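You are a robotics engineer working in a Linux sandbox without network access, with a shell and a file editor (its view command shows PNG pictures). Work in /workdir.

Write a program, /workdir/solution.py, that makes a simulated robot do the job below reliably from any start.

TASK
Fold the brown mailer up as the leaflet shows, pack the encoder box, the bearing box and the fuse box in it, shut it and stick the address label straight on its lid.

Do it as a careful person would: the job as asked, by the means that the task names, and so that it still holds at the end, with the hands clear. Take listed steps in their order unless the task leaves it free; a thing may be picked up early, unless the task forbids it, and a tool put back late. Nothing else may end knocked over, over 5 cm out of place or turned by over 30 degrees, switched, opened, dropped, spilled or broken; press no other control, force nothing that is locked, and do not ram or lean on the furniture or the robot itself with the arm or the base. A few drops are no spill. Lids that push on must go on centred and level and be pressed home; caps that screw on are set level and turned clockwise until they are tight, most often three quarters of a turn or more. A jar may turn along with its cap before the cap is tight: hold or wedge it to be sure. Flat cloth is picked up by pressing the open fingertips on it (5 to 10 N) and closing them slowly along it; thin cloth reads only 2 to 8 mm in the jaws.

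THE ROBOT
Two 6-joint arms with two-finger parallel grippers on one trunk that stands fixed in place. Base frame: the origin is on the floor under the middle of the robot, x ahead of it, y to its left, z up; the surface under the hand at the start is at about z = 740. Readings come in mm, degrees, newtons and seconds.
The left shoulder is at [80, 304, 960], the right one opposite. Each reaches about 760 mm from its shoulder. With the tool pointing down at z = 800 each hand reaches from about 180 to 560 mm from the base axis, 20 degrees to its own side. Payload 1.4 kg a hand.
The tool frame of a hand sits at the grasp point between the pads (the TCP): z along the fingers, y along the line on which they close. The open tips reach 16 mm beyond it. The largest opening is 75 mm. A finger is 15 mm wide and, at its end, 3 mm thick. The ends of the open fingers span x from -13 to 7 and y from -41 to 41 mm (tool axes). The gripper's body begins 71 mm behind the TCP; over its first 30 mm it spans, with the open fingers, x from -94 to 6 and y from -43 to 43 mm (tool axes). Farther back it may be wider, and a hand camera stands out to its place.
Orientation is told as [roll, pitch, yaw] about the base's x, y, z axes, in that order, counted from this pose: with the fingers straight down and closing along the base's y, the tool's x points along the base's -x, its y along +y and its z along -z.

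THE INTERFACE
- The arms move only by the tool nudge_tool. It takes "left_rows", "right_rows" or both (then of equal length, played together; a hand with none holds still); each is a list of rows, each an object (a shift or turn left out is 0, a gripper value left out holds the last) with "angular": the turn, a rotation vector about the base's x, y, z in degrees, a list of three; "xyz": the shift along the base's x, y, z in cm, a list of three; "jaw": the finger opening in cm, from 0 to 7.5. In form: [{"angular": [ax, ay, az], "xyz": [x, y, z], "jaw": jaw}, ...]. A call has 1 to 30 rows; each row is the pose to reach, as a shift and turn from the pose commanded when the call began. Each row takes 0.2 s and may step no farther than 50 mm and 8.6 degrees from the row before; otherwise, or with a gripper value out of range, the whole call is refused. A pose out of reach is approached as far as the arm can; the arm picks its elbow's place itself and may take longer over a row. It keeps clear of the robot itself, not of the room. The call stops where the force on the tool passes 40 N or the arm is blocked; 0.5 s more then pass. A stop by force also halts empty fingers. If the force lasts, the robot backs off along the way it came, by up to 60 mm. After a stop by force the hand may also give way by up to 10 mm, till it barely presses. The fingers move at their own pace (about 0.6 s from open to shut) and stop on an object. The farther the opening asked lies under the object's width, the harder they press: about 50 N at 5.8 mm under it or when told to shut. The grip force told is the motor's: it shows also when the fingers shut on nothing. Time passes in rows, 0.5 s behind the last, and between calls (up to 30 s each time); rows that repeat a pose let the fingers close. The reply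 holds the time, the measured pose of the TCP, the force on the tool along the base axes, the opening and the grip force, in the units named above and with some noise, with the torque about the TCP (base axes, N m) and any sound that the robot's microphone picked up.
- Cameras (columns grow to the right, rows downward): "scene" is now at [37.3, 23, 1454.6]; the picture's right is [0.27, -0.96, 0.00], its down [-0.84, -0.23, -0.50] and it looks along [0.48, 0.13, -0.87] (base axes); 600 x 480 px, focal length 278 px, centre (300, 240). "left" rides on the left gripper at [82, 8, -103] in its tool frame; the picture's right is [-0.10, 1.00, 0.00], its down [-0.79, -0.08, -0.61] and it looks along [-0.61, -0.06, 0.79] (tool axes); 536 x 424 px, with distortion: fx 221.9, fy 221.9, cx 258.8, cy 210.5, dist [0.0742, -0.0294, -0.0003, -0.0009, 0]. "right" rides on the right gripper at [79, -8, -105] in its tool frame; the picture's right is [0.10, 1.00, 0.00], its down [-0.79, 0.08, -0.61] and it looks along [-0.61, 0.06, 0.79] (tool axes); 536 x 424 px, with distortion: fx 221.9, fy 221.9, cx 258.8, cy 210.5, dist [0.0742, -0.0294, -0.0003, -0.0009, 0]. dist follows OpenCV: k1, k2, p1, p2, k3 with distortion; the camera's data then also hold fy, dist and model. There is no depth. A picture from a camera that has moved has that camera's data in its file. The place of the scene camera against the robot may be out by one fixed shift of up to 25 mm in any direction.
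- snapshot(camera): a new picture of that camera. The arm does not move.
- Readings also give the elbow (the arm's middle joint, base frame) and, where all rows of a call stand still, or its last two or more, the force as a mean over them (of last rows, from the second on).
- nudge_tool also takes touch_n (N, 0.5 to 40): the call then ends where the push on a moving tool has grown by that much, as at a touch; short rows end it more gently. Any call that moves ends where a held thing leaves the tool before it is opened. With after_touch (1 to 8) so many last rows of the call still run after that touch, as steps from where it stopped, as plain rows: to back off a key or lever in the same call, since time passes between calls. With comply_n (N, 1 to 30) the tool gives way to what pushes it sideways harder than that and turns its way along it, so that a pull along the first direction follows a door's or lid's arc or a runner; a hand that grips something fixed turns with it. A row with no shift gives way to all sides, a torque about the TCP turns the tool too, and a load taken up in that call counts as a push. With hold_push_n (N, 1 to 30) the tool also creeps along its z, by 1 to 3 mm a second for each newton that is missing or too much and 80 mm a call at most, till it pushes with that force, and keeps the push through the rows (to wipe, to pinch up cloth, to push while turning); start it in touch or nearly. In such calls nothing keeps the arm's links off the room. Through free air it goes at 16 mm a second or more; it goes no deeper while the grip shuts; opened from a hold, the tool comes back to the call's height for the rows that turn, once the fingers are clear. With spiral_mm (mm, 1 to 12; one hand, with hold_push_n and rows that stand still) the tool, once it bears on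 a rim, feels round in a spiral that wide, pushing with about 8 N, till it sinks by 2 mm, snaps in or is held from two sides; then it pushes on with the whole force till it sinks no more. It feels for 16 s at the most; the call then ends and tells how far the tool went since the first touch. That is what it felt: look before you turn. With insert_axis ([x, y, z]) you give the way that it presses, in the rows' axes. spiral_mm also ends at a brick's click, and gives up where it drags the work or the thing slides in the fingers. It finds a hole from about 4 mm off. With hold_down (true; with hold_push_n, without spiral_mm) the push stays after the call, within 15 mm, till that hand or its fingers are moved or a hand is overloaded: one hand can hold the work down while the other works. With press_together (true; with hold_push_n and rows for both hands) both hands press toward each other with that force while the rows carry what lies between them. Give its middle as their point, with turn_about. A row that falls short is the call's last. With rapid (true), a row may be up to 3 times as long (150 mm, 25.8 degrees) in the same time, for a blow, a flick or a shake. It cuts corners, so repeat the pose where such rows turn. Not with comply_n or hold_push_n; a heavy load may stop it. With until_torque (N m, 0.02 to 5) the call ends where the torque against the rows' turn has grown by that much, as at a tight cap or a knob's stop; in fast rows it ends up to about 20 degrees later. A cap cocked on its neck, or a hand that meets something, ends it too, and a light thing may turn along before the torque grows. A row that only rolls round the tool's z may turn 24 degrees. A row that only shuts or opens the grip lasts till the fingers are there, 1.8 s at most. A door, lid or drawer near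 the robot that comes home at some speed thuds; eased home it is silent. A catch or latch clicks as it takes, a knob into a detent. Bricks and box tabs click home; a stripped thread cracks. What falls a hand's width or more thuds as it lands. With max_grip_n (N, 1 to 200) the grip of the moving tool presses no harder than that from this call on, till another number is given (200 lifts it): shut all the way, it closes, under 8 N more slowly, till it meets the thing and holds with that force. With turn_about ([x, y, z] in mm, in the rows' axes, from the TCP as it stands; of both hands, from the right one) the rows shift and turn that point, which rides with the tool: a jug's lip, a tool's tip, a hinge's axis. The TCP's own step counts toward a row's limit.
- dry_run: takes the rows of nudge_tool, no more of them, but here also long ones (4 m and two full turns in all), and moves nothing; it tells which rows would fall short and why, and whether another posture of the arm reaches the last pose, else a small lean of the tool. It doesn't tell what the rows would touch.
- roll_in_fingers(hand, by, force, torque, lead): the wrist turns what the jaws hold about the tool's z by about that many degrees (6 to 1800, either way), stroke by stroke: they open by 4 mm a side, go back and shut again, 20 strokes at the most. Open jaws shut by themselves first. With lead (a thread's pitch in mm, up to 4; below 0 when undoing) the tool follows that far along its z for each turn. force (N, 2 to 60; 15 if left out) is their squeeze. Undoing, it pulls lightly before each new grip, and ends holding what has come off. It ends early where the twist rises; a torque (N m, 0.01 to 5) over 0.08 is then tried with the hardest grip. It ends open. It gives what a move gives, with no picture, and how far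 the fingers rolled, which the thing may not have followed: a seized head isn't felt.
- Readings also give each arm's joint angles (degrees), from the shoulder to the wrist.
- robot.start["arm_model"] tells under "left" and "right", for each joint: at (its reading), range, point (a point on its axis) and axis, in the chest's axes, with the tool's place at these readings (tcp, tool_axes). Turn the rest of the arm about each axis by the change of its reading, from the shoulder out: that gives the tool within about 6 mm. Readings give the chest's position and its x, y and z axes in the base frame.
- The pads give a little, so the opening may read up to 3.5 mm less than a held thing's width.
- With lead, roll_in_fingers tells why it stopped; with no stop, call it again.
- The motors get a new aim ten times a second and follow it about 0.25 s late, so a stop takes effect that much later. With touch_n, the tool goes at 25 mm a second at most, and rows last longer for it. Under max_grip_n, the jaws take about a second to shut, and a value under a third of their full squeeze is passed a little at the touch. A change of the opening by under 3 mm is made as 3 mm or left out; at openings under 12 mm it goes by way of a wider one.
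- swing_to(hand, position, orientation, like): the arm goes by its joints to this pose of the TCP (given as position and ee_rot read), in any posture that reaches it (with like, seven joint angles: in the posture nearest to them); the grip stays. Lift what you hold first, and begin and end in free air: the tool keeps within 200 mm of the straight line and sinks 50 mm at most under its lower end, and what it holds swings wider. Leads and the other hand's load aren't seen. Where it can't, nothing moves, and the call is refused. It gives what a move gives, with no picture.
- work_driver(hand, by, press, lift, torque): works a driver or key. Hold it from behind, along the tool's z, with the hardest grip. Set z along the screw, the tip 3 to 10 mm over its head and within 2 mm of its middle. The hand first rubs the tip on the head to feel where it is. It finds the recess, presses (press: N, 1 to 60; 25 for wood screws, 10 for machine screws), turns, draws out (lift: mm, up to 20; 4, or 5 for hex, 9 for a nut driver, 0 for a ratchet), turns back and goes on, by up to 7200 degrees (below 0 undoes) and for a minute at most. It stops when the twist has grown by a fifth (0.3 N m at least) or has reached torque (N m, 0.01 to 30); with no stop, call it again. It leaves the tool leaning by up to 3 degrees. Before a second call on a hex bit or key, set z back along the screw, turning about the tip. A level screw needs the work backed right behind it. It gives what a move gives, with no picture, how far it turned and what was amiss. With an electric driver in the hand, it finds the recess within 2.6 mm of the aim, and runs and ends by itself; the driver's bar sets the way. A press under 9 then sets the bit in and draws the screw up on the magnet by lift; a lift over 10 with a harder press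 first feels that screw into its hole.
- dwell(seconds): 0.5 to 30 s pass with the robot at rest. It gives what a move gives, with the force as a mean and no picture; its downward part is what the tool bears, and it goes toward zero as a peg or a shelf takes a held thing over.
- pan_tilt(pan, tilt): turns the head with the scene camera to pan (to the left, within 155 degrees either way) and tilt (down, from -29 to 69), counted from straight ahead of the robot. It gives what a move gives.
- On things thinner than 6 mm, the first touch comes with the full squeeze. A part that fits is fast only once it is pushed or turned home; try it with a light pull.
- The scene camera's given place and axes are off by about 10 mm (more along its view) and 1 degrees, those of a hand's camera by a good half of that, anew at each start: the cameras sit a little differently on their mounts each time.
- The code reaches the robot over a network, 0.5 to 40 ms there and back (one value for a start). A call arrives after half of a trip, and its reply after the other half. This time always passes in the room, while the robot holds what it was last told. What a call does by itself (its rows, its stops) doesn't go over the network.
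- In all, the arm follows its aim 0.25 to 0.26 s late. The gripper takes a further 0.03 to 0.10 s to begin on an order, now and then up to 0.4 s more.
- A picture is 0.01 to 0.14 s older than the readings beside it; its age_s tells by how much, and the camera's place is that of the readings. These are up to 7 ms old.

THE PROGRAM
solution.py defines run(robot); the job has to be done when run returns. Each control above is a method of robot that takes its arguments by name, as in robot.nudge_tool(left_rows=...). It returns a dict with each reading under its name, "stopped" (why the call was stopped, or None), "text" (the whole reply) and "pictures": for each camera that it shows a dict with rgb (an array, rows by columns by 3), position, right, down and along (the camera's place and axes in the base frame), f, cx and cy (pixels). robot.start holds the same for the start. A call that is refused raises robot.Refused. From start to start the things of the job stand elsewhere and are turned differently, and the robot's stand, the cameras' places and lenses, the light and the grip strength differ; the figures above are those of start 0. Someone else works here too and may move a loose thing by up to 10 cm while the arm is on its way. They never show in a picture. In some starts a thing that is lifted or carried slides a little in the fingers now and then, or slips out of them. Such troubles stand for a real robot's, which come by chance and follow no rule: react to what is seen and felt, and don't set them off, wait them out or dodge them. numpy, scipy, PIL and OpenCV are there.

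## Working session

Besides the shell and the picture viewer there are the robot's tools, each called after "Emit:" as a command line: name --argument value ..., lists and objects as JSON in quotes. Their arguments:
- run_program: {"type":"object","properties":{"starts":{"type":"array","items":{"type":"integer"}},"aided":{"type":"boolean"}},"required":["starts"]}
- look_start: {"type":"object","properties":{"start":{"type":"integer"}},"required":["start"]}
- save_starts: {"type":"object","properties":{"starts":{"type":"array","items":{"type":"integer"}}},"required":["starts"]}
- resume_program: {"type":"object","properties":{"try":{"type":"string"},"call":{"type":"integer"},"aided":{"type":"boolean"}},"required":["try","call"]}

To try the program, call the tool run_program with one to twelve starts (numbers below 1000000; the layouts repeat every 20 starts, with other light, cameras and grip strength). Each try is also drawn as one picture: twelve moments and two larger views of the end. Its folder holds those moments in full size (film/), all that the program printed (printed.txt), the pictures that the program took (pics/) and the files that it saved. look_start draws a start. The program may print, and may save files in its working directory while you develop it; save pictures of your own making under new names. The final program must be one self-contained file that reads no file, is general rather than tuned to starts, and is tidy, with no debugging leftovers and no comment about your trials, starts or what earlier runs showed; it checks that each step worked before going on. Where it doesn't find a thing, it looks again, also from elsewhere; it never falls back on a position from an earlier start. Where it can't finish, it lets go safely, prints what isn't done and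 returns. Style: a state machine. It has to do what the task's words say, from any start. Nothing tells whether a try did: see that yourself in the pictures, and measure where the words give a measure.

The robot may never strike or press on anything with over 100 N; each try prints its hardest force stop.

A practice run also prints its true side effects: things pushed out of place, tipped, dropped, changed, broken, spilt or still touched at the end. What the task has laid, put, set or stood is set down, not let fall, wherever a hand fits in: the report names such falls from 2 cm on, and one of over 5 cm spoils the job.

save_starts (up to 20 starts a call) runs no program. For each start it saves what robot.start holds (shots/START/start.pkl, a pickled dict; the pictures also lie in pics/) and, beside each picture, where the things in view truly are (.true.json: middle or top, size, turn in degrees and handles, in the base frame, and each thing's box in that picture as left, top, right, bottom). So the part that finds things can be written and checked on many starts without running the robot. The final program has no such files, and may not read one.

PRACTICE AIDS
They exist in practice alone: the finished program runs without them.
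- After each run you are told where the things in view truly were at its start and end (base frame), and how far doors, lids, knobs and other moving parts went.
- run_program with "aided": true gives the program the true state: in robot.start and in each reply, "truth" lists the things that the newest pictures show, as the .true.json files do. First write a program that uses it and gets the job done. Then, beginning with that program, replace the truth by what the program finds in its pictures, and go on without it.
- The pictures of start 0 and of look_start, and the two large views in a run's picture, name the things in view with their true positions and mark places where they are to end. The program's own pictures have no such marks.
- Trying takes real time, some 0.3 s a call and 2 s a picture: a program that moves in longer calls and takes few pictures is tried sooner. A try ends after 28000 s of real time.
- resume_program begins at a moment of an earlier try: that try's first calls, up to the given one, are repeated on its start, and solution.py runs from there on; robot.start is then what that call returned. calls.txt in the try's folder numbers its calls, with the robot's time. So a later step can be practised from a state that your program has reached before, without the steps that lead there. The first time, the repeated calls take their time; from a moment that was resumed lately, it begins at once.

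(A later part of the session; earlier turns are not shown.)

```bash
cd /workdir && cat src/i_job.py
```

```text
# ------------------------------------------------------------------- the job

class Work:
    """A piece of work on the mailer: the place that suits it, how it is done, how it leaves the creases, and its test.

    An outcome gives (angle, spread) for each crease that changes; mishaps are the outcomes of its known failures."""

    def __init__(self, name, home, act, outcome=(), done=None, mishaps=()):
        self.name, self.home, self.act, self.done = name, np.array(home, float), act, done
        self.outcome, self.mishaps = dict(outcome), mishaps

    def after(self, mailer, outcome=None):
        outcome = self.outcome if outcome is None else outcome
        return mailer.bent({name: angle for name, (angle, _) in outcome.items() if angle is not None})


def side_works(s):
    name, home = SIDES[s > 0], (405, 85, 90 * s)
    ears = lambda angle, spread: {("ear", s, e): (angle, spread) for e in (-1, 1)}
    chain = lambda *angles: {(part, s): each for part, each in zip(("outer", "top", "inner"), angles)}
    walls = {FRONT: (None, 5), BACK: (None, 5)}
    return [
        Work(f"turn the {name} ears in", home, functools.partial(prepare_side, s=s), {**ears(53, 14), ("inner", s): (14, 6), **walls},
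             lambda m: min(m["ear", s, -1], m["ear", s, 1]) >= EAR_TURNED and m["inner", s] >= CRACKED),
        Work(f"roll the {name} side in", home, functools.partial(roll_side, s=s), {**chain((88, 3), (86, 2), (94, 2)), **ears(88, 1), **walls},
             lambda m: m["outer", s] > 80 and m["inner", s] > 80, [{**chain((50, 18), (45, 22), (30, 22)), **ears(58, 8), **walls}])]


FLAT, OPEN = (375, 55, 0), (375, 50, -50)
FOLDS = [
    Work("crack the tuck flap", FLAT, functools.partial(crack, flap="tuck"), {"tuck": (19, 7)}, lambda m: m["tuck"] > 10),
    Work("crack the front wall", FLAT, functools.partial(crack, flap=FRONT), {FRONT: (17, 7)}, lambda m: m[FRONT] > 10),
    Work("raise the back wall", FLAT, raise_back, {BACK: (58, 12), "lid": (1, 8), "tuck": (None, 5)}, lambda m: m[BACK] > 38,
         [{BACK: (1, 8), "lid": (60, 15), "tuck": (None, 10)}]),
    Work("raise the front wall", FLAT, raise_front, {FRONT: (53, 10), BACK: (None, 3)}, lambda m: m[FRONT] > 38),
    *side_works(-1), *side_works(1),
    Work("set the walls upright", FLAT, set_walls, {FRONT: (87, 6), BACK: (90, 5), "lid": (2, 4)}, lambda m: m[BACK] > 85 and m[FRONT] > 74),
    *[Work(f"fold the {SIDES[s > 0]} wing", (380, 55, -87), functools.partial(fold_wing, s=s),
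           {("wing", s): (92, 7), "lid": (0, 7), FRONT: (90, 3)}, lambda m, s=s: m["wing", s] > 85) for s in (1, -1)],
    Work("open the lid", OPEN, open_lid, {"lid": (-38, 10), "tuck": (None, 6)}, lambda m: m["lid"] < -25),
    Work("bend the tuck flap", OPEN, bend_tuck, {"lid": (-57, 7), "tuck": (64, 9)}, lambda m: m["lid"] < -45 and m["tuck"] > 52)]
SHUT = {"lid": (91, 3), "tuck": (88, 1), ("wing", -1): (89, 1), ("wing", 1): (89, 1)}
WORK_ZONE = np.array([380.0, 85.0])
PACK_LEANS = (18, 15, 22, 26, 30)
CALIBRATION_VIEWS = [(0, 0, 0, 290), (-45, 0, -25, 230), (-100, 15, 0, 290), (-90, -30, -15, 200), (-20, -35, 0, 230),
                     (30, 0, -15, 260), (0, -10, 10, 190)]          # yaw, two tilts and the distance

STATES = ("survey", "calibrate", "clear", "centre", "fold", "pack", "shut", "label", "smooth")


class Job:
    """A state machine: each state does one thing, checks it and returns the next state."""

    MOST_TRIES = 5

    def __init__(self, robot):
        self.rig = Rig(robot)
        self.state, self.fold_number, self.tries = "survey", 0, collections.Counter()
        self.sightings, self.packed, self.unsure = [], [], None

    def run(self):
        while self.state != "done":
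            step = self.state, self.fold_number, len(self.packed)
            self.tries[step] += 1
            if self.tries[step] > self.MOST_TRIES:
                return self.give_up()
            try:
                self.state = getattr(self, self.state)()
            except (Trouble, self.rig.robot.Refused) as trouble:
                print(f"{self.state}: {trouble}")
                self.recover()
        self.park()
        print("The mailer is folded, packed, shut and labelled.")

    # ---- states

    def survey(self):
        rig = self.rig
        rig.play({arm: line(arm.goal, parked(arm), jaw=75) for arm in rig.arms.values()})
        rig.take(rig.robot.pan_tilt(pan=0, tilt=(60, 52, 68)[self.tries["survey", 0, 0] % 3 - 1]))
        view = rig.overview()
        rig.white = view.table_colour(np.array([440, 0, TABLE]), (130, 450))
        view.balance(rig.white)
        blank = find_blank(view)
        if not blank:
            raise Trouble("the mailer is not to be seen")
        rig.mailer = Fit([view], blank, doubts(8, 4)).mailer
        self.map_table(view)
        return "calibrate"

    def calibrate(self):
        self.sight_blank()
        self.map_table(self.rig.overview())
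        return "clear"

    def clear(self):
        """Puts the boxes that lie in the way, or badly for packing, aside."""
        for name in sorted(GOODS, key=lambda name: np.linalg.norm(self.find_box(name).place[:2] - WORK_ZONE), reverse=True):
            self.put_aside(name)
        return "centre"

    def centre(self):
        """Brings the blank into the arms' best reach and calibrates them once more there."""
        before = self.rig.mailer.place
        self.bring(FOLDS)
        if np.abs(self.rig.mailer.place - before).max() > 20:
            self.sight_blank()
        return "fold"

    def fold(self):
        work = FOLDS[self.fold_number]
        if not work.done(self.rig.mailer):
            self.perform(FOLDS[self.fold_number:])
        if not work.done(self.rig.mailer):
            raise Trouble(f"failed to {work.name}")
        self.fold_number += 1
        return "fold" if self.fold_number < len(FOLDS) else "pack"

    def pack(self):
        rig, name = self.rig, list(GOODS)[len(self.packed)]
        level = sum(GOODS[other][2] for other in self.packed)
        work = lambda grip: Work("pack", OPEN, functools.partial(pack, grip=grip, width=GOODS[name][1], level=level))
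        self.bring([work(box_grip(PACK_LEANS[0], 8)), self.closing()])
        grips = [box_grip(lean, 8) for lean in PACK_LEANS]
        grips = [grip for grip in grips if work_cost(rig, work(grip).act, rig.mailer, rig.mailer.place[None])[0] < HOPELESS]
        if not self.box_poses(self.find_box(name), grips):
            self.put_aside(name)
        grip = self.pick(name, grips)
        self.observe([rig.mailer], [rig.right])
        work(grip).act(rig, rig.mailer)
        self.watch({"lid": 3, "tuck": 2, ("wing", -1): 3, ("wing", 1): 3})
        if not self.lies_inside(name, level):
            raise Trouble(f"the {name} is not in the mailer")
        self.packed.append(name)
        return "pack" if len(self.packed) < len(GOODS) else "shut"

    def shut(self):
        for s in (-1, 1):
            if self.rig.mailer["wing", s] > 95:
                self.perform([Work("ease the wing", OPEN, functools.partial(ease_wing, s=s), {("wing", s): (89, 6)})])
        self.bring([self.closing()])
        self.perform([Work("shut the lid", OPEN, shut, SHUT, mishaps=[{"lid": (43, 15), "tuck": (57, 15)}])], False)
        if self.rig.mailer["lid"] < 84:
            raise Trouble("the lid is not shut")
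        return "label"

    def label(self):
        rig = self.rig
        self.watch(arms=())
        side = self.label_side()
        for _ in range(3):
            label = self.find_label()
            pose = label.pose * label_grip(40, side)
            rig.reach(rig.right, pose.shifted(-70 * pose.R[:, 2]), 36, settle=2)
            seen = find_label(rig.look(rig.right))
            if seen and np.linalg.norm(seen.pose.p - label.pose.p) < 15:
                break
        else:
            raise Trouble("the label is not where it was seen")
        take_label(rig, seen, side)
        self.observe([rig.mailer], [rig.left])
        lay_label(rig, rig.mailer, side)
        return "smooth"

    def smooth(self):
        self.watch()
        self.park(self.rig.right)
        smooth_label(self.rig, self.rig.mailer)
        return "done"

    # ---- seeing

    def map_table(self, view):
        boxes = {name: box for name in GOODS if (box := find_box(view, name))}
        label = find_label(view)
        if not label:
            raise Trouble("the label is not to be seen")
        self.rig.table = Table(view, self.rig.mailer, label, boxes)

    def sight_blank(self):
        """Calibrates the arms and the scene camera by views of the flat blank."""
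        rig, views = self.rig, []
        self.park()
        blank = self.fitted([rig.overview()], [rig.mailer], {}).mailer
        for arm in rig.arms.values():
            s, own = -arm.link.sign, []
            for yaw, roll, pitch, distance in CALIBRATION_VIEWS:
                axes = turn([roll * s, pitch, 0]) @ turn(Z * s * yaw) @ FINGERS_DOWN
                rig.reach(arm, vantage(rig, arm, blank.pose([0, 30, 0]), axes, distance), 75, settle=2)
                own.append(rig.look(arm))
            self.park(arm)
            if not self.sightings:
                arm.white = np.median([view.table_colour(blank.pose.p, (250, 250)) for view in own], 0)
                for view in own:
                    view.balance(arm.white)
            views += [(arm, view) for view in own]
        overview = rig.overview()
        rig.mailer = self.fitted([overview], [blank], {}).mailer
        if np.abs(rig.mailer.place - blank.place).max() > 4:
            raise Trouble("the mailer was moved meanwhile")
        for doubt in ((12, 4), (4, 1))[bool(self.sightings):]:
            fresh = []
            for arm, view in views:
                view.pose, view.doubt = arm.camera(view.joints, arm.errors), np.repeat(doubt, 3).astype(float)
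                fresh.append(Sighting(arm, view, blank))
            fresh = [sighting for sighting in fresh if sighting.sound]
            if min(sum(sighting.arm is arm for sighting in fresh) for arm in rig.arms.values()) < 3:
                raise Trouble("the hands' cameras see too little of the blank")
            blank = calibrate(list(rig.arms.values()), self.sightings + fresh)
        self.sightings += fresh
        overview.doubt = np.repeat((6, 0.4) if rig.head else (15, 1.0), 3)
        rig.mailer, rig.head = blank, Fit([overview], blank, doubts()).views[0].pose

    def fitted(self, views, guesses, spreads, shift=3.0):
        """The best fit from some guesses; if none suits the pictures, from farther afield."""
        for widen in (1, 12):
            fits = []
            for guess in guesses:
                bent = {panel.name: 0.8 for panel, angle in zip(PANELS, guess.angles) if angle}
                fits.append(Fit(views, guess, doubts(min(shift * widen, 45), min(shift * widen / 2.5, 15), bent | spreads)))
            fit = max(fits, key=lambda fit: fit.merit)
            if fit.agreeing > 0.5 * fit.expected:
                return fit
        if fit.agreeing < 0.3 * fit.expected:
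            raise Trouble("the mailer does not look as it should")
        return fit

    def observe(self, guesses, arms, spreads=(), shift=3.0):
        """Finds the mailer anew, and the loose boxes too."""
        rig = self.rig
        overview = rig.overview()
        overview.doubt = np.repeat([3, 0.25], 3)
        self.views = [rig.look(arm) for arm in arms] + [overview]
        rig.mailer = self.fitted(self.views, guesses, dict(spreads), shift).mailer
        boxes = {name: find_box(overview, name, near=box.pose.p) or box for name, box in rig.table.boxes.items()}
        rig.table.update(rig.table.label, boxes)

    def watch(self, spreads=(), guesses=None, shift=3.0, arms=None):
        """Takes the free hands to where they see the mailer from either side, and observes it."""
        rig = self.rig
        guesses = guesses or [rig.mailer]
        arms = [arm for arm in rig.arms.values() if not len(arm.load)] if arms is None else arms
        middle = guesses[0].locate(CORNERS, CORNER_PANEL).mean(0)
        for arm in sorted(arms, key=lambda arm: arm.goal.p[2]):
            rig.reach(arm, vantage(rig, arm, middle, facing(63 * arm.link.sign, 27), 380), settle=1)
            if arm.stopped:
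                rig.resync(arm)
        self.observe(guesses, arms, spreads, shift)

    def search(self, arm, finder, centres):
        """Looks for a thing with the scene camera, then with a hand's from place to place."""
        rig = self.rig
        self.park()
        if found := finder(rig.overview()):
            return found
        for centre in centres:
            heading = np.degrees(np.arctan2(*(centre - arm.link.root[:2])[::-1]))
            rig.reach(arm, vantage(rig, arm, np.r_[centre, TABLE], facing(heading, 5), 300), settle=2)
            if found := finder(rig.look(arm)):
                return found
        raise Trouble("a thing is nowhere to be seen")

    def find_box(self, name, anew=False):
        table = self.rig.table
        if anew or name not in table.boxes:
            centres = np.array([(x, y) for y in (300, 100, 480) for x in (270, 450, 600)], float)
            table.update(table.label, table.boxes | {name: self.search(self.rig.left, lambda view: find_box(view, name), centres)})
        return table.boxes[name]

    def find_label(self):
        table = self.rig.table
        centres = np.array([(x, y) for y in (-300, -480, -130) for x in (350, 550)], float)
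        table.update(self.search(self.rig.right, find_label, centres), table.boxes)
        return table.label

    def lies_inside(self, name, level):
        rig = self.rig
        stack = rig.mailer.pose(STACK + Z * level)
        boxes = [find_box(view, name, stack[2], stack) for view in self.views]
        if not any(boxes):
            rig.reach(rig.left, vantage(rig, rig.left, stack, facing(rig.mailer.place[2], -5), 260), settle=2)
            boxes = [find_box(rig.look(rig.left), name, stack[2], stack)]
        return any(box and (np.abs(rig.mailer.pose.inv()(box.pose.p)[:2]) < (55, 30)).all() for box in boxes)

    # ---- moving things

    def park(self, *arms):
        for arm in arms or self.rig.arms.values():
            if np.linalg.norm(arm.goal.p - parked(arm).p) > 30:
                self.rig.reach(arm, parked(arm))

    def place_cost(self, works, places):
        """How badly places suit the first work, and a little how they suit those that could follow there."""
        rig, first, mailer = self.rig, works[0], self.rig.mailer
        off = places - first.home
        near = np.abs(wrap(off[:, 2])) < 36
        cost = np.where(near, 1.5 * np.linalg.norm(off[:, :2], axis=1) + 10 * np.abs(wrap(off[:, 2])), 10 * HOPELESS)
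        for work in works:
            if abs(work.home[2] - first.home[2]) > 10:
                break
            more = work_cost(rig, work.act, mailer, places[near])
            mailer = work.after(mailer)
            more += shape_cost(rig.table, mailer, places[near])
            cost[near] += more if work is first else np.minimum(more, 4 * REGRIP)
        return cost

    def bring(self, works):
        """Moves the mailer, grip by grip, to where the works go well."""
        rig = self.rig
        for _ in range(12):
            mailer = rig.mailer
            here = (self.place_cost(works, mailer.place[None]) + shape_cost(rig.table, mailer, mailer.place[None]))[0]
            if here < 2 * REGRIP:
                return
            cost, grip, places = way_to(rig, mailer, self.place_cost(works, PLACES))
            if isinstance(grip, WallGrip) and here > cost + REGRIP / 2:
                self.park(rig.other(grip.arm))
            place = grip.slide(mailer, places) if grip and here > cost + REGRIP / 2 else None
            if place is None:
                if here >= HOPELESS:
                    raise Trouble(f"there is no place to {works[0].name}")
                return
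            rig.mailer = Mailer(place, mailer.angles)
            self.watch({FRONT: 6, BACK: 5} if mailer[FRONT] > 32 else {}, shift=10)
        raise Trouble("the mailer does not come into place")

    def perform(self, works, move=True):
        """Does the first of some works where it goes well, and sees how it came out."""
        rig, work = self.rig, works[0]
        if move:
            self.bring(works)
        sketch, before = Sketch(work.act, rig.mailer), rig.mailer
        side, pose, jaw = sketch.first
        arm = rig.arms[side]
        if not getattr(sketch, rig.other(arm).side).steps:
            self.park(rig.other(arm))
        rig.reach(arm, pose, jaw, settle=1)
        self.observe([before], [arm])
        if np.abs(rig.mailer.place - before.place).max() > 8:
            raise Trouble("the mailer has been moved")
        before, outcomes = rig.mailer, [work.outcome, *work.mishaps]
        guesses = [work.after(before, outcome) for outcome in outcomes] + [before]
        spreads = {name: spread for outcome in outcomes[::-1] for name, (_, spread) in outcome.items()}
        self.unsure = guesses, spreads
        work.act(rig, before)
        rig.mailer = guesses[0]
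        self.watch(spreads, guesses, 6)
        self.unsure = None

    def box_poses(self, box, grips):
        """The grips by which the left hand can lift a box, each with the tool's pose."""
        arm, ends = self.rig.left, (box.pose, box.pose * Pose(R=turn(Z * 180)))
        poses = [(grip, end * grip) for grip in grips for end in ends]
        return [(grip, pose) for grip, pose in poses
                if min(arm.margin(pose), arm.margin(pose.shifted(60 * Z))) > 3 and trunk_gap(pose(BULK)) > 0]

    def pick(self, name, grips):
        """Lifts a box, after a close look at it, by the first of some grips that can; returns the grip."""
        rig, arm = self.rig, self.rig.left
        for _ in range(4):
            box = self.find_box(name)
            if not (poses := self.box_poses(box, grips)):
                break
            grip, pose = poses[0]
            rig.reach(arm, pose.shifted(60 * Z), 75, settle=2)
            seen = find_box(rig.look(arm), name, near=box.pose.p)
            if not seen:
                self.find_box(name, True)
                continue
            others = {other: each for other, each in rig.table.boxes.items() if other != name}
            rig.table.update(rig.table.label, others | {name: seen})
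            if np.linalg.norm(seen.pose.p - box.pose.p) < 15 and (poses := self.box_poses(seen, [grip])):
                rig.table.update(rig.table.label, others)
                take_box(rig, seen, min((each for _, each in poses), key=lambda each: np.linalg.norm(each.minus(pose))))
                return grip
        raise Trouble(f"the {name} cannot be taken")

    def spot_for(self, name, grip):
        """The best place for a box to wait that a grip reaches, and by how much it beats the box's own."""
        rig, box, table = self.rig, self.find_box(name), self.rig.table
        spots = np.mgrid[250:640:15, 150:620:15].reshape(2, -1).T.astype(float)
        radial = np.degrees(np.arctan2(*(spots - rig.left.link.root[:2]).T[::-1]))
        places = np.vstack([box.place, box.place + [0, 0, 180], np.c_[spots, radial]])
        rim = placed(places, np.mgrid[-1:1:3j, -1:1:3j, 0:1].reshape(3, -1).T * (box.size + [0, 30, 0]) / 2 + Z * TABLE)
        boxes = table.boxes
        table.update(table.label, {other: each for other, each in boxes.items() if other != name})
        room = table.clearance(rim).min(1)
        table.update(table.label, boxes)
        off_card = cdist(places[:, :2], rig.mailer.locate(SKIN, SKIN_PANEL)[:, :2]).min(1) - 60
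        spare = lambda grip: reach_left(rig.left, [grip.shifted(Z * (TABLE + up)) for up in (0, 60)], places)
        cost = (np.maximum(410 - np.linalg.norm(places[:, :2] - WORK_ZONE, axis=1), 0)
                + 300 * (shortfall(spare(box_grip(PACK_LEANS[0], 8)) - 3, 6) + shortfall(table.support(rim).min(1), 20)))
        cost[2:] += (40 + 300 * (shortfall(room, 20) + shortfall(off_card, 20)) + HOPELESS * (spare(grip) < 4))[2:]
        return places[2 + cost[2:].argmin()], cost[:2].min() - cost[2:].min()

    def put_aside(self, name):
        """Moves a box to a better place to wait, if there is one."""
        rig = self.rig
        grips = [box_grip(lean, 5) for lean in (10, 20, 0, -10, 30, -20, 38, -30, -38, 45)]
        if not (poses := self.box_poses(self.find_box(name), grips)):
            raise Trouble(f"the {name} is out of reach")
        place, gain = self.spot_for(name, poses[0][0])
        if gain > 0:
            spot = Block(GOODS[name], place)
            grip = self.pick(name, [grip for grip in grips if self.box_poses(spot, [grip])])
            pose = self.box_poses(spot, [grip])[0][1]
            rig.reach(rig.left, pose.shifted(45 * Z))
            leave_box(rig, pose.shifted(-3 * Z), spot.size[1], 16, 55)
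            rig.table.update(rig.table.label, rig.table.boxes | {name: spot})

    def label_side(self):
        """The side of the right hand's camera with which it can both take and lay the label."""
        rig = self.rig

        def cost(side):
            pose = rig.table.label.pose * label_grip(40, side)
            spare = min(rig.right.margin(pose), rig.right.margin(pose.shifted(-70 * pose.R[:, 2])))
            laying = functools.partial(lay_label, camera_side=side)
            return work_cost(rig, laying, rig.mailer, rig.mailer.place[None])[0] + 4000 * shortfall(spare, 7)

        return min((-1, 1), key=cost)

    def closing(self):
        """All that is done once the mailer is shut and can no longer be moved."""
        side = self.label_side()

        def act(rig, mailer):
            shut(rig, mailer)
            lay_label(rig, mailer, side)
            smooth_label(rig, mailer)

        return Work("shut and label it", OPEN, act)

    # ---- when things go wrong

    def free_hands(self):
        """Lets go of the mailer and draws the hands back from it."""
        rig = self.rig
        for arm in rig.arms.values():
            pose = arm.pose
            if pose.p[2] < TABLE + 190:
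                width = None if len(arm.load) else min(arm.width + 20 * (arm.width > 0.3), 75)
                back = pose.shifted(45 * Z - 25 * pose.R[:, 2])
                with contextlib.suppress(Trouble, rig.robot.Refused):
                    rig.play({arm: [Step(pose, width)] * 2 + line(pose, back, mm=12)}, **({} if len(arm.load) else {"max_grip_n": 200}))

    def recover(self):
        """Frees the hands and finds the mailer again."""
        if self.rig.head:
            self.free_hands()
            guesses, spreads = self.unsure or ([self.rig.mailer], {})
            with contextlib.suppress(Trouble, self.rig.robot.Refused):
                self.watch(spreads, guesses, 12)
                self.unsure = None

    def give_up(self):
        print("Not done:", self.state)


def run(robot):
    Job(robot).run()
```

```bash
cd /workdir && cat src/h_plan.py
```

```text
# ------------------------------------------------------ where to look from

SIGHT = unit([-0.3, 0, 0.95])       # in tool axes, the middle of what a hand's camera sees beyond the fingers
TILTS = np.mgrid[-40:41:8, -40:41:8, -30:31:30].reshape(3, -1).T
HAND = np.vstack(hand_parts(60))


def vantage(rig, arm, target, axes, distance):
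    """The free pose nearest to the given tool axes and distance from which a hand's camera sees a point."""
    tries = [(tilt, far) for tilt in TILTS for far in (-30, 0, 40, 80, 130, 190)]
    tilts, fars = map(np.array, zip(*tries))
    R = Rotation.from_rotvec(tilts, degrees=True).as_matrix() @ axes
    places = target - R @ SIGHT * (distance + fars[:, None]) - R @ arm.mount.p
    cloud = lambda points: places[:, None] + np.einsum("nij,kj->nki", R, points)
    lack = (np.maximum(5 - arm.margin(Pose(places, R)), 0) + np.maximum(15 - trunk_gap(cloud(BULK)), 0)
            + np.maximum(35 - rig.table.clearance(cloud(HAND)).min(1), 0) + np.maximum(TABLE + 75 - places[:, 2], 0))
    cost = 50 * lack + np.linalg.norm(tilts * [1, 1, 0.5], axis=1) + np.abs(fars) / 4
    obstacles, best = rig.obstacles(arm), np.argsort(cost)[:150]
    for i in best:
        if (hand_gap(Pose(places[i], R[i]), 75, obstacles[:, :3]) - obstacles[:, 3]).min() > 35:
            return Pose(places[i], R[i])
    return Pose(places[best[0]], R[best[0]])


def facing(heading, tilt):
    """Tool axes with which a hand's camera looks out along a heading, the fingers tilted that way."""
    way = np.array([cosd(heading), sind(heading), 0])
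    return tool_axes(way * sind(tilt) - Z * cosd(tilt), -way)


def parked(arm):
    return Pose([255, -520 * arm.link.sign, 950], facing(35 * arm.link.sign, 0))


# ------------------------------------------------ where to put the mailer

GRID_STEP = np.array([15, 15, 10])
PLACES = np.mgrid[215:591:15, -210:271:15, -180:180:10].astype(float)
PLACES_SHAPE, PLACES = PLACES.shape[1:], PLACES.reshape(3, -1).T
HOPELESS, REGRIP = 8000.0, 300.0        # costs are reckoned in millimetres of way


def yielded(step):
    """Roughly the pose that has to be commanded for a step's push."""
    twist = np.cross(step.pose.R @ WRIST_TO_TCP / 1000, step.push) / STIFFNESS[-1]
    return step.pose.nudged(np.r_[2 * step.push + np.cross(twist, step.pose.R @ WRIST_TO_TCP), np.degrees(twist)])


def thinned(poses, mm, deg):
    kept = []
    for pose in poses:
        if not any(np.linalg.norm(pose.p - k.p) < mm and np.trace(pose.R.T @ k.R) > 1 + 2 * cosd(deg) for k in kept):
            kept.append(pose)
    return kept


class Sketch:
    """Stands in for the rig and only notes the steps that some work takes."""

    class Hand:
        def __init__(self, side):
            self.side, self.steps, self.width = side, [], 0.0

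    def __init__(self, work, mailer):
        self.left, self.right = self.Hand("left"), self.Hand("right")
        self.first, self.clicks = None, 0
        work(self, mailer)

    go, other = Rig.go, Rig.other

    def reach(self, arm, pose, jaw=None, settle=0):
        self.first = self.first or (arm.side, pose, jaw)
        self.play({arm: [Step(pose, jaw)]})

    def play(self, paths, settle=0, **options):
        for arm, steps in paths.items():
            for step in steps:
                arm.width = arm.width if step.jaw is None else step.jaw
                arm.steps.append(step)
            arm.pose = arm.goal = steps[-1].pose

    def wait(self, seconds):
        pass

    def expect(self, arm, least, most):
        pass


def placed(places, points):
    """Points of the mailer's frame for each of many places (x, y, yaw)."""
    c, s = cosd(places[:, 2:]), sind(places[:, 2:])
    x, y, z = np.asarray(points, float).T
    return np.stack([places[:, :1] + c * x - s * y, places[:, 1:2] + s * x + c * y, z + 0 * c], -1)


def at_origin(mailer):
    return Mailer((0, 0, 0), mailer.angles)


def shortfall(value, wanted):
    """Nought where a value is as wanted, one where it is zero, and more below that."""
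    return np.maximum(1 - value / wanted, 0) ** 2


def reach_left(arm, poses, places):
    """For each place of the mailer, the degrees that the arm has to spare over some poses in its frame."""
    spare = np.full(len(places), 30.0)
    turns = Rotation.from_euler("z", places[:, 2:], degrees=True).as_matrix()
    for pose in poses:
        live = np.nonzero(spare > 0)[0]
        margin = arm.margin(Pose(placed(places[live], [pose.p])[:, 0], turns[live] @ pose.R))
        spare[live] = np.minimum(spare[live], np.where(trunk_gap(placed(places[live], pose(BULK))) > 0, margin, -1))
    return spare


def shape_cost(table, mailer, places):
    """How badly the mailer suits each place: by coming near other things, the robot or the table's edge."""
    outline = at_origin(mailer).locate(CORNERS, CORNER_PANEL)
    points = placed(places, outline)
    shelf = np.minimum(np.maximum(points[..., 0] - 150, TABLE + 50 - points[..., 2]), points[..., 0] - 50)
    room = np.minimum(table.clearance(points), shelf).min(1)
    support = table.support(placed(places, [outline.mean(0), np.zeros(3)])).min(1)
    return 1500 * (shortfall(room, 30) + shortfall(support - 30, 45))


def work_cost(rig, work, mailer, places):
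    """How badly each place suits some work: for the arms' reach, the hands' room and the table's support."""
    sketch, cost = Sketch(work, at_origin(mailer)), np.zeros(len(places))
    for arm, steps in ((rig.left, sketch.left.steps), (rig.right, sketch.right.steps)):
        if steps:
            spare = reach_left(arm, thinned([yielded(step) for step in steps] + [step.pose for step in steps], 14, 6), places)
            cost += np.where(spare > 0, 1500 * shortfall(spare, 7), HOPELESS)
            live = places[cost < HOPELESS]
            cloud = np.vstack([pose(HAND) for pose in thinned([step.pose for step in steps], 30, 15)])
            room = rig.table.clearance(placed(live, cloud)).min(1)
            pressed = [step.pose(TIP) for step in steps if step.push[2] < -2 and step.pose(TIP)[2] < TABLE + 10] + [np.zeros(3)]
            support = rig.table.support(placed(live, pressed[::3] + pressed[-1:])).min(1)
            cost[cost < HOPELESS] += 1500 * (shortfall(room, 20) + shortfall(support, 25))
    return cost


# ---------------------------------------------------- getting it there

class Drag:
    """Slides the flat blank under the closed fingers of both hands."""

    SPOTS = np.mgrid[-230:231:20, -110:271:20, 0:1].reshape(3, -1).T.astype(float)
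    FORCE = 6.0

    def __init__(self, rig):
        self.rig = rig

    def works(self, places):
        return np.ones(len(places), bool)

    def spots(self, mailer):
        """Points well inside the panels that lie flat, and clear of those that don't."""
        flat = np.nonzero(mailer.axes[:, 2, 2] > cosd(4))[0]
        depth = cv2.distanceTransform(np.isin(PANEL_MAP, flat).astype(np.uint8), cv2.DIST_L2, 5) / 2
        spots = self.SPOTS[depth[tuple(((self.SPOTS[:, 1::-1] + 300) * 2).astype(int).T)] > 15]
        standing = at_origin(mailer).skin()
        standing = standing[standing[:, 2] > TABLE + 40]
        return spots[cdist(spots[:, :2], standing[:, :2]).min(1, initial=999) > 70] + Z * (TABLE + CARD)

    def choose(self, mailer, places):
        """For each hand the spot and the tool's axes that suit a way best, or None."""
        spots, merits, axes = self.spots(mailer), [], []
        tracks = placed(places, spots)
        for arm in self.rig.arms.values():
            leans = [turn(X * 10 * arm.link.sign) @ turn(-Y * back) @ FINGERS_DOWN for back in (0, 10, 22, 34)]
            merit = []
            for R in leans:
                tools = tracks - R @ TIP
                spare = [self.rig.table.support(tracks) / 3 - 4, trunk_gap(tools[..., None, :] + BULK @ R.T) / 3,
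                         self.rig.table.clearance(tools[..., None, :] + HAND @ R.T).min(-1) / 3 - 2]
                spare += [arm.margin(Pose(tools + Z * up, np.broadcast_to(R, (*tools.shape, 3)))) - 2 for up in (-15, 60)]
                merit.append(np.min(spare, (0, 1)).clip(None, 10) + 0.5 * R[0, 2])
            merits.append(np.max(merit, 0))
            axes.append(np.array(leans)[np.argmax(merit, 0)])
        dx, dy = np.moveaxis(tracks[:, :, None, :2] - tracks[:, None, :, :2], -1, 0)
        apart = np.maximum(dy - 120, np.minimum(np.abs(dx) - 215, dy + 20)).min(0)
        merit = np.minimum(np.minimum(merits[0][:, None], merits[1]), apart / 8) + np.minimum(apart, 160) / 1000
        pair = np.unravel_index(merit.argmax(), merit.shape)
        if merit[pair] > 1:
            return {arm: (spots[i], each[i]) for arm, i, each in zip(self.rig.arms.values(), pair, axes)}

    def slide(self, mailer, places):
        """Goes as much of the way as one setting of the fingers allows; returns the place reached, or None."""
        places = places[:1 + np.nonzero(np.abs(places[:, 2] - places[0, 2]) <= 62)[0].max()]
        while not (grips := self.choose(mailer, places)):
            if len(places) <= 2:
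                return None
            places = places[:max(2, len(places) * 3 // 4)]
        rig, down = self.rig, -Z * self.FORCE
        tracks = {arm: [Pose(tip - R @ TIP - 2 * Z, R) for tip in placed(places, [spot])[:, 0]] for arm, (spot, R) in grips.items()}
        for arm, track in tracks.items():
            rig.reach(arm, track[0].shifted(35 * Z), 0)
        rig.play({arm: line(arm.goal, track[0].shifted(12 * Z)) + line(track[0].shifted(12 * Z), track[0], mm=6)
                  + [Step(track[0], push=down)] for arm, track in tracks.items()}, 1)
        rig.play({arm: [Step(b, push=down + (b.p - a.p) / (np.linalg.norm(b.p - a.p) + 1) * self.FORCE / 2)
                        for a, b in zip(track, track[1:])] for arm, track in tracks.items()}, 1)
        rig.play({arm: [Step(arm.pose, push=down)] * 2 + [Step(arm.pose)] + line(arm.pose, arm.pose.shifted(Z * 60))
                  for arm in tracks})
        return places[-1]


class WallGrip:
    """Slides the mailer by an upright wall."""

    def __init__(self, rig, arm, pose):
        self.rig, self.arm, self.pose, self.entry = rig, arm, pose, pose.shifted(50 * Z)

    def works(self, places):
        pose = self.pose.shifted(Z * (TABLE + CARD))
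        good = reach_left(self.arm, [pose.shifted(-10 * Z), self.entry.shifted(Z * (TABLE + CARD))], places) > 5
        good[good] = self.rig.table.clearance(placed(places[good], pose(HAND))).min(1) > 15
        return good

    def take(self, mailer):
        take_wall(self.rig, self.arm, mailer.pose * self.pose)

    def leave(self, mailer):
        leave_wall(self.rig, self.arm)

    def slide(self, mailer, places):
        self.take(mailer)
        self.rig.play({self.arm: [Step(Mailer(place).pose * self.pose, push=-2 * Z) for place in places[1:]]}, 1)
        self.rig.expect(self.arm, 0.3, 14)
        self.leave(Mailer(places[-1], mailer.angles))
        return places[-1]


class FrontPinch(WallGrip):
    """Slides the mailer by its leaning front wall, which stands upright meanwhile."""

    def __init__(self, rig, arm, camera_side):
        self.rig, self.arm, self.camera_side = rig, arm, camera_side
        bench, down = self.bench(Mailer((0, 0, 0))), -Z * (TABLE + CARD)
        self.pose, self.entry = bench.hand(ray(90) * 33, 0).shifted(down), bench.hand(ray(50) * 38, 10).shifted(down + 60 * Z)

    def bench(self, mailer):
        bench = Bench(self.rig, mailer, (-30, -HALF_DEPTH), -Y, self.camera_side * X)
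        bench.arm = self.arm
        return bench

    def take(self, mailer):
        bench, angle = self.bench(mailer), mailer[FRONT]
        at = lambda angle, lean, width: bench.step(ray(angle) * 38, lean, jaw=width)
        bench.enter(at(angle, 10, 60), drop=60, jaw=60)
        bench.play([at(*row) for row in blend([(angle, 10, 60), (80, 10, 8), (80, 10, 0)], 4)], 2)
        bench.play([Step(at(a, 90 - a, 0).pose.shifted(-5 * Z), push=-3 * Z) for a in (83, 87, 90)])

    def leave(self, mailer):
        bench = self.bench(mailer)
        bench.play([bench.step(ray(a) * 33, 0, jaw=width) for a, width in blend([(90, 0), (80, 25), (50, 70)], 3)])
        bench.rise(70)


def grips_for(rig, mailer):
    """The ways in which the hands can move the mailer in its present shape."""
    locked = [s for s in (-1, 1) if mailer["inner", s] > 70 and mailer["outer", s] > 70]
    both = [(arm, s) for arm in rig.arms.values() for s in (-1, 1)]
    if mailer["lid"] > 70:
        return []
    if len(locked) == 2 and mailer[FRONT] > 70:
        return [WallGrip(rig, arm, front_grip(s)) for arm, s in both]
    if locked:
        return [WallGrip(rig, arm, wall_grip(side, s)) for arm, s in both for side in locked]
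    return [FrontPinch(rig, arm, s) for arm, s in both] if mailer[FRONT] > 32 else [Drag(rig)]


@functools.cache
def neighbours():
    """The pairs of neighbouring PLACES and the way between them."""
    index, pairs = np.arange(len(PLACES)).reshape(PLACES_SHAPE), []
    for offset in np.array(list(np.ndindex(3, 3, 3))[:13]) - 1:
        a, b = index.ravel(), np.roll(index, offset, (0, 1, 2)).ravel()
        near = (np.abs(PLACES[a, :2] - PLACES[b, :2]) <= GRID_STEP[:2]).all(1)
        pairs.append((a[near], b[near], np.full(near.sum(), np.linalg.norm(offset * [15, 15, 25]))))
    return [np.concatenate(column) for column in zip(*pairs)]


def way_to(rig, mailer, goal_cost):
    """The cheapest way to a good place: its whole cost, the first grip and the places along which that leads."""
    grips, count = grips_for(rig, mailer), len(PLACES)
    a, b, length = neighbours()
    risk = shape_cost(rig.table, mailer, PLACES)
    edges = [(np.zeros(1, int), np.ones(1, int), np.full(1, HOPELESS))]
    for layer, grip in enumerate(grips, 1):
        good = grip.works(PLACES)
        both, nodes = good[a] & good[b], np.nonzero(good)[0]
        edges.append((a[both] + layer * count, b[both] + layer * count, (length * (1 + (risk[a] + risk[b]) / 300))[both]))
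        edges.append((nodes, nodes + layer * count, np.full(len(nodes), REGRIP / 2)))
    rows, columns, weights = map(np.concatenate, zip(*edges))
    off = PLACES - mailer.place
    start = np.linalg.norm(np.c_[off[:, :2], wrap(off[:, 2])] / GRID_STEP, axis=1).argmin()
    graph = coo_matrix((weights, (rows, columns)), shape=(count * (len(grips) + 1),) * 2)
    far, before = dijkstra(graph, False, start, return_predecessors=True)
    total = far[:count] + goal_cost + risk
    path = [total.argmin()]
    while path[0] != start:
        path.insert(0, before[path[0]])
    if len(path) < 4:
        return total.min(), None, None
    held = np.array(path[1:1 + [node < count for node in path[1:]].index(True)])
    places = np.vstack([mailer.place, PLACES[held[1:] % count]])
    places[:, 2] = np.unwrap(places[:, 2], period=360)
    for _ in range(3):
        places[1:-1] = (places[:-2] + 2 * places[1:-1] + places[2:]) / 4
    return total.min(), grips[held[0] // count - 1], np.vstack([places[0], blend(places, 2)])
```

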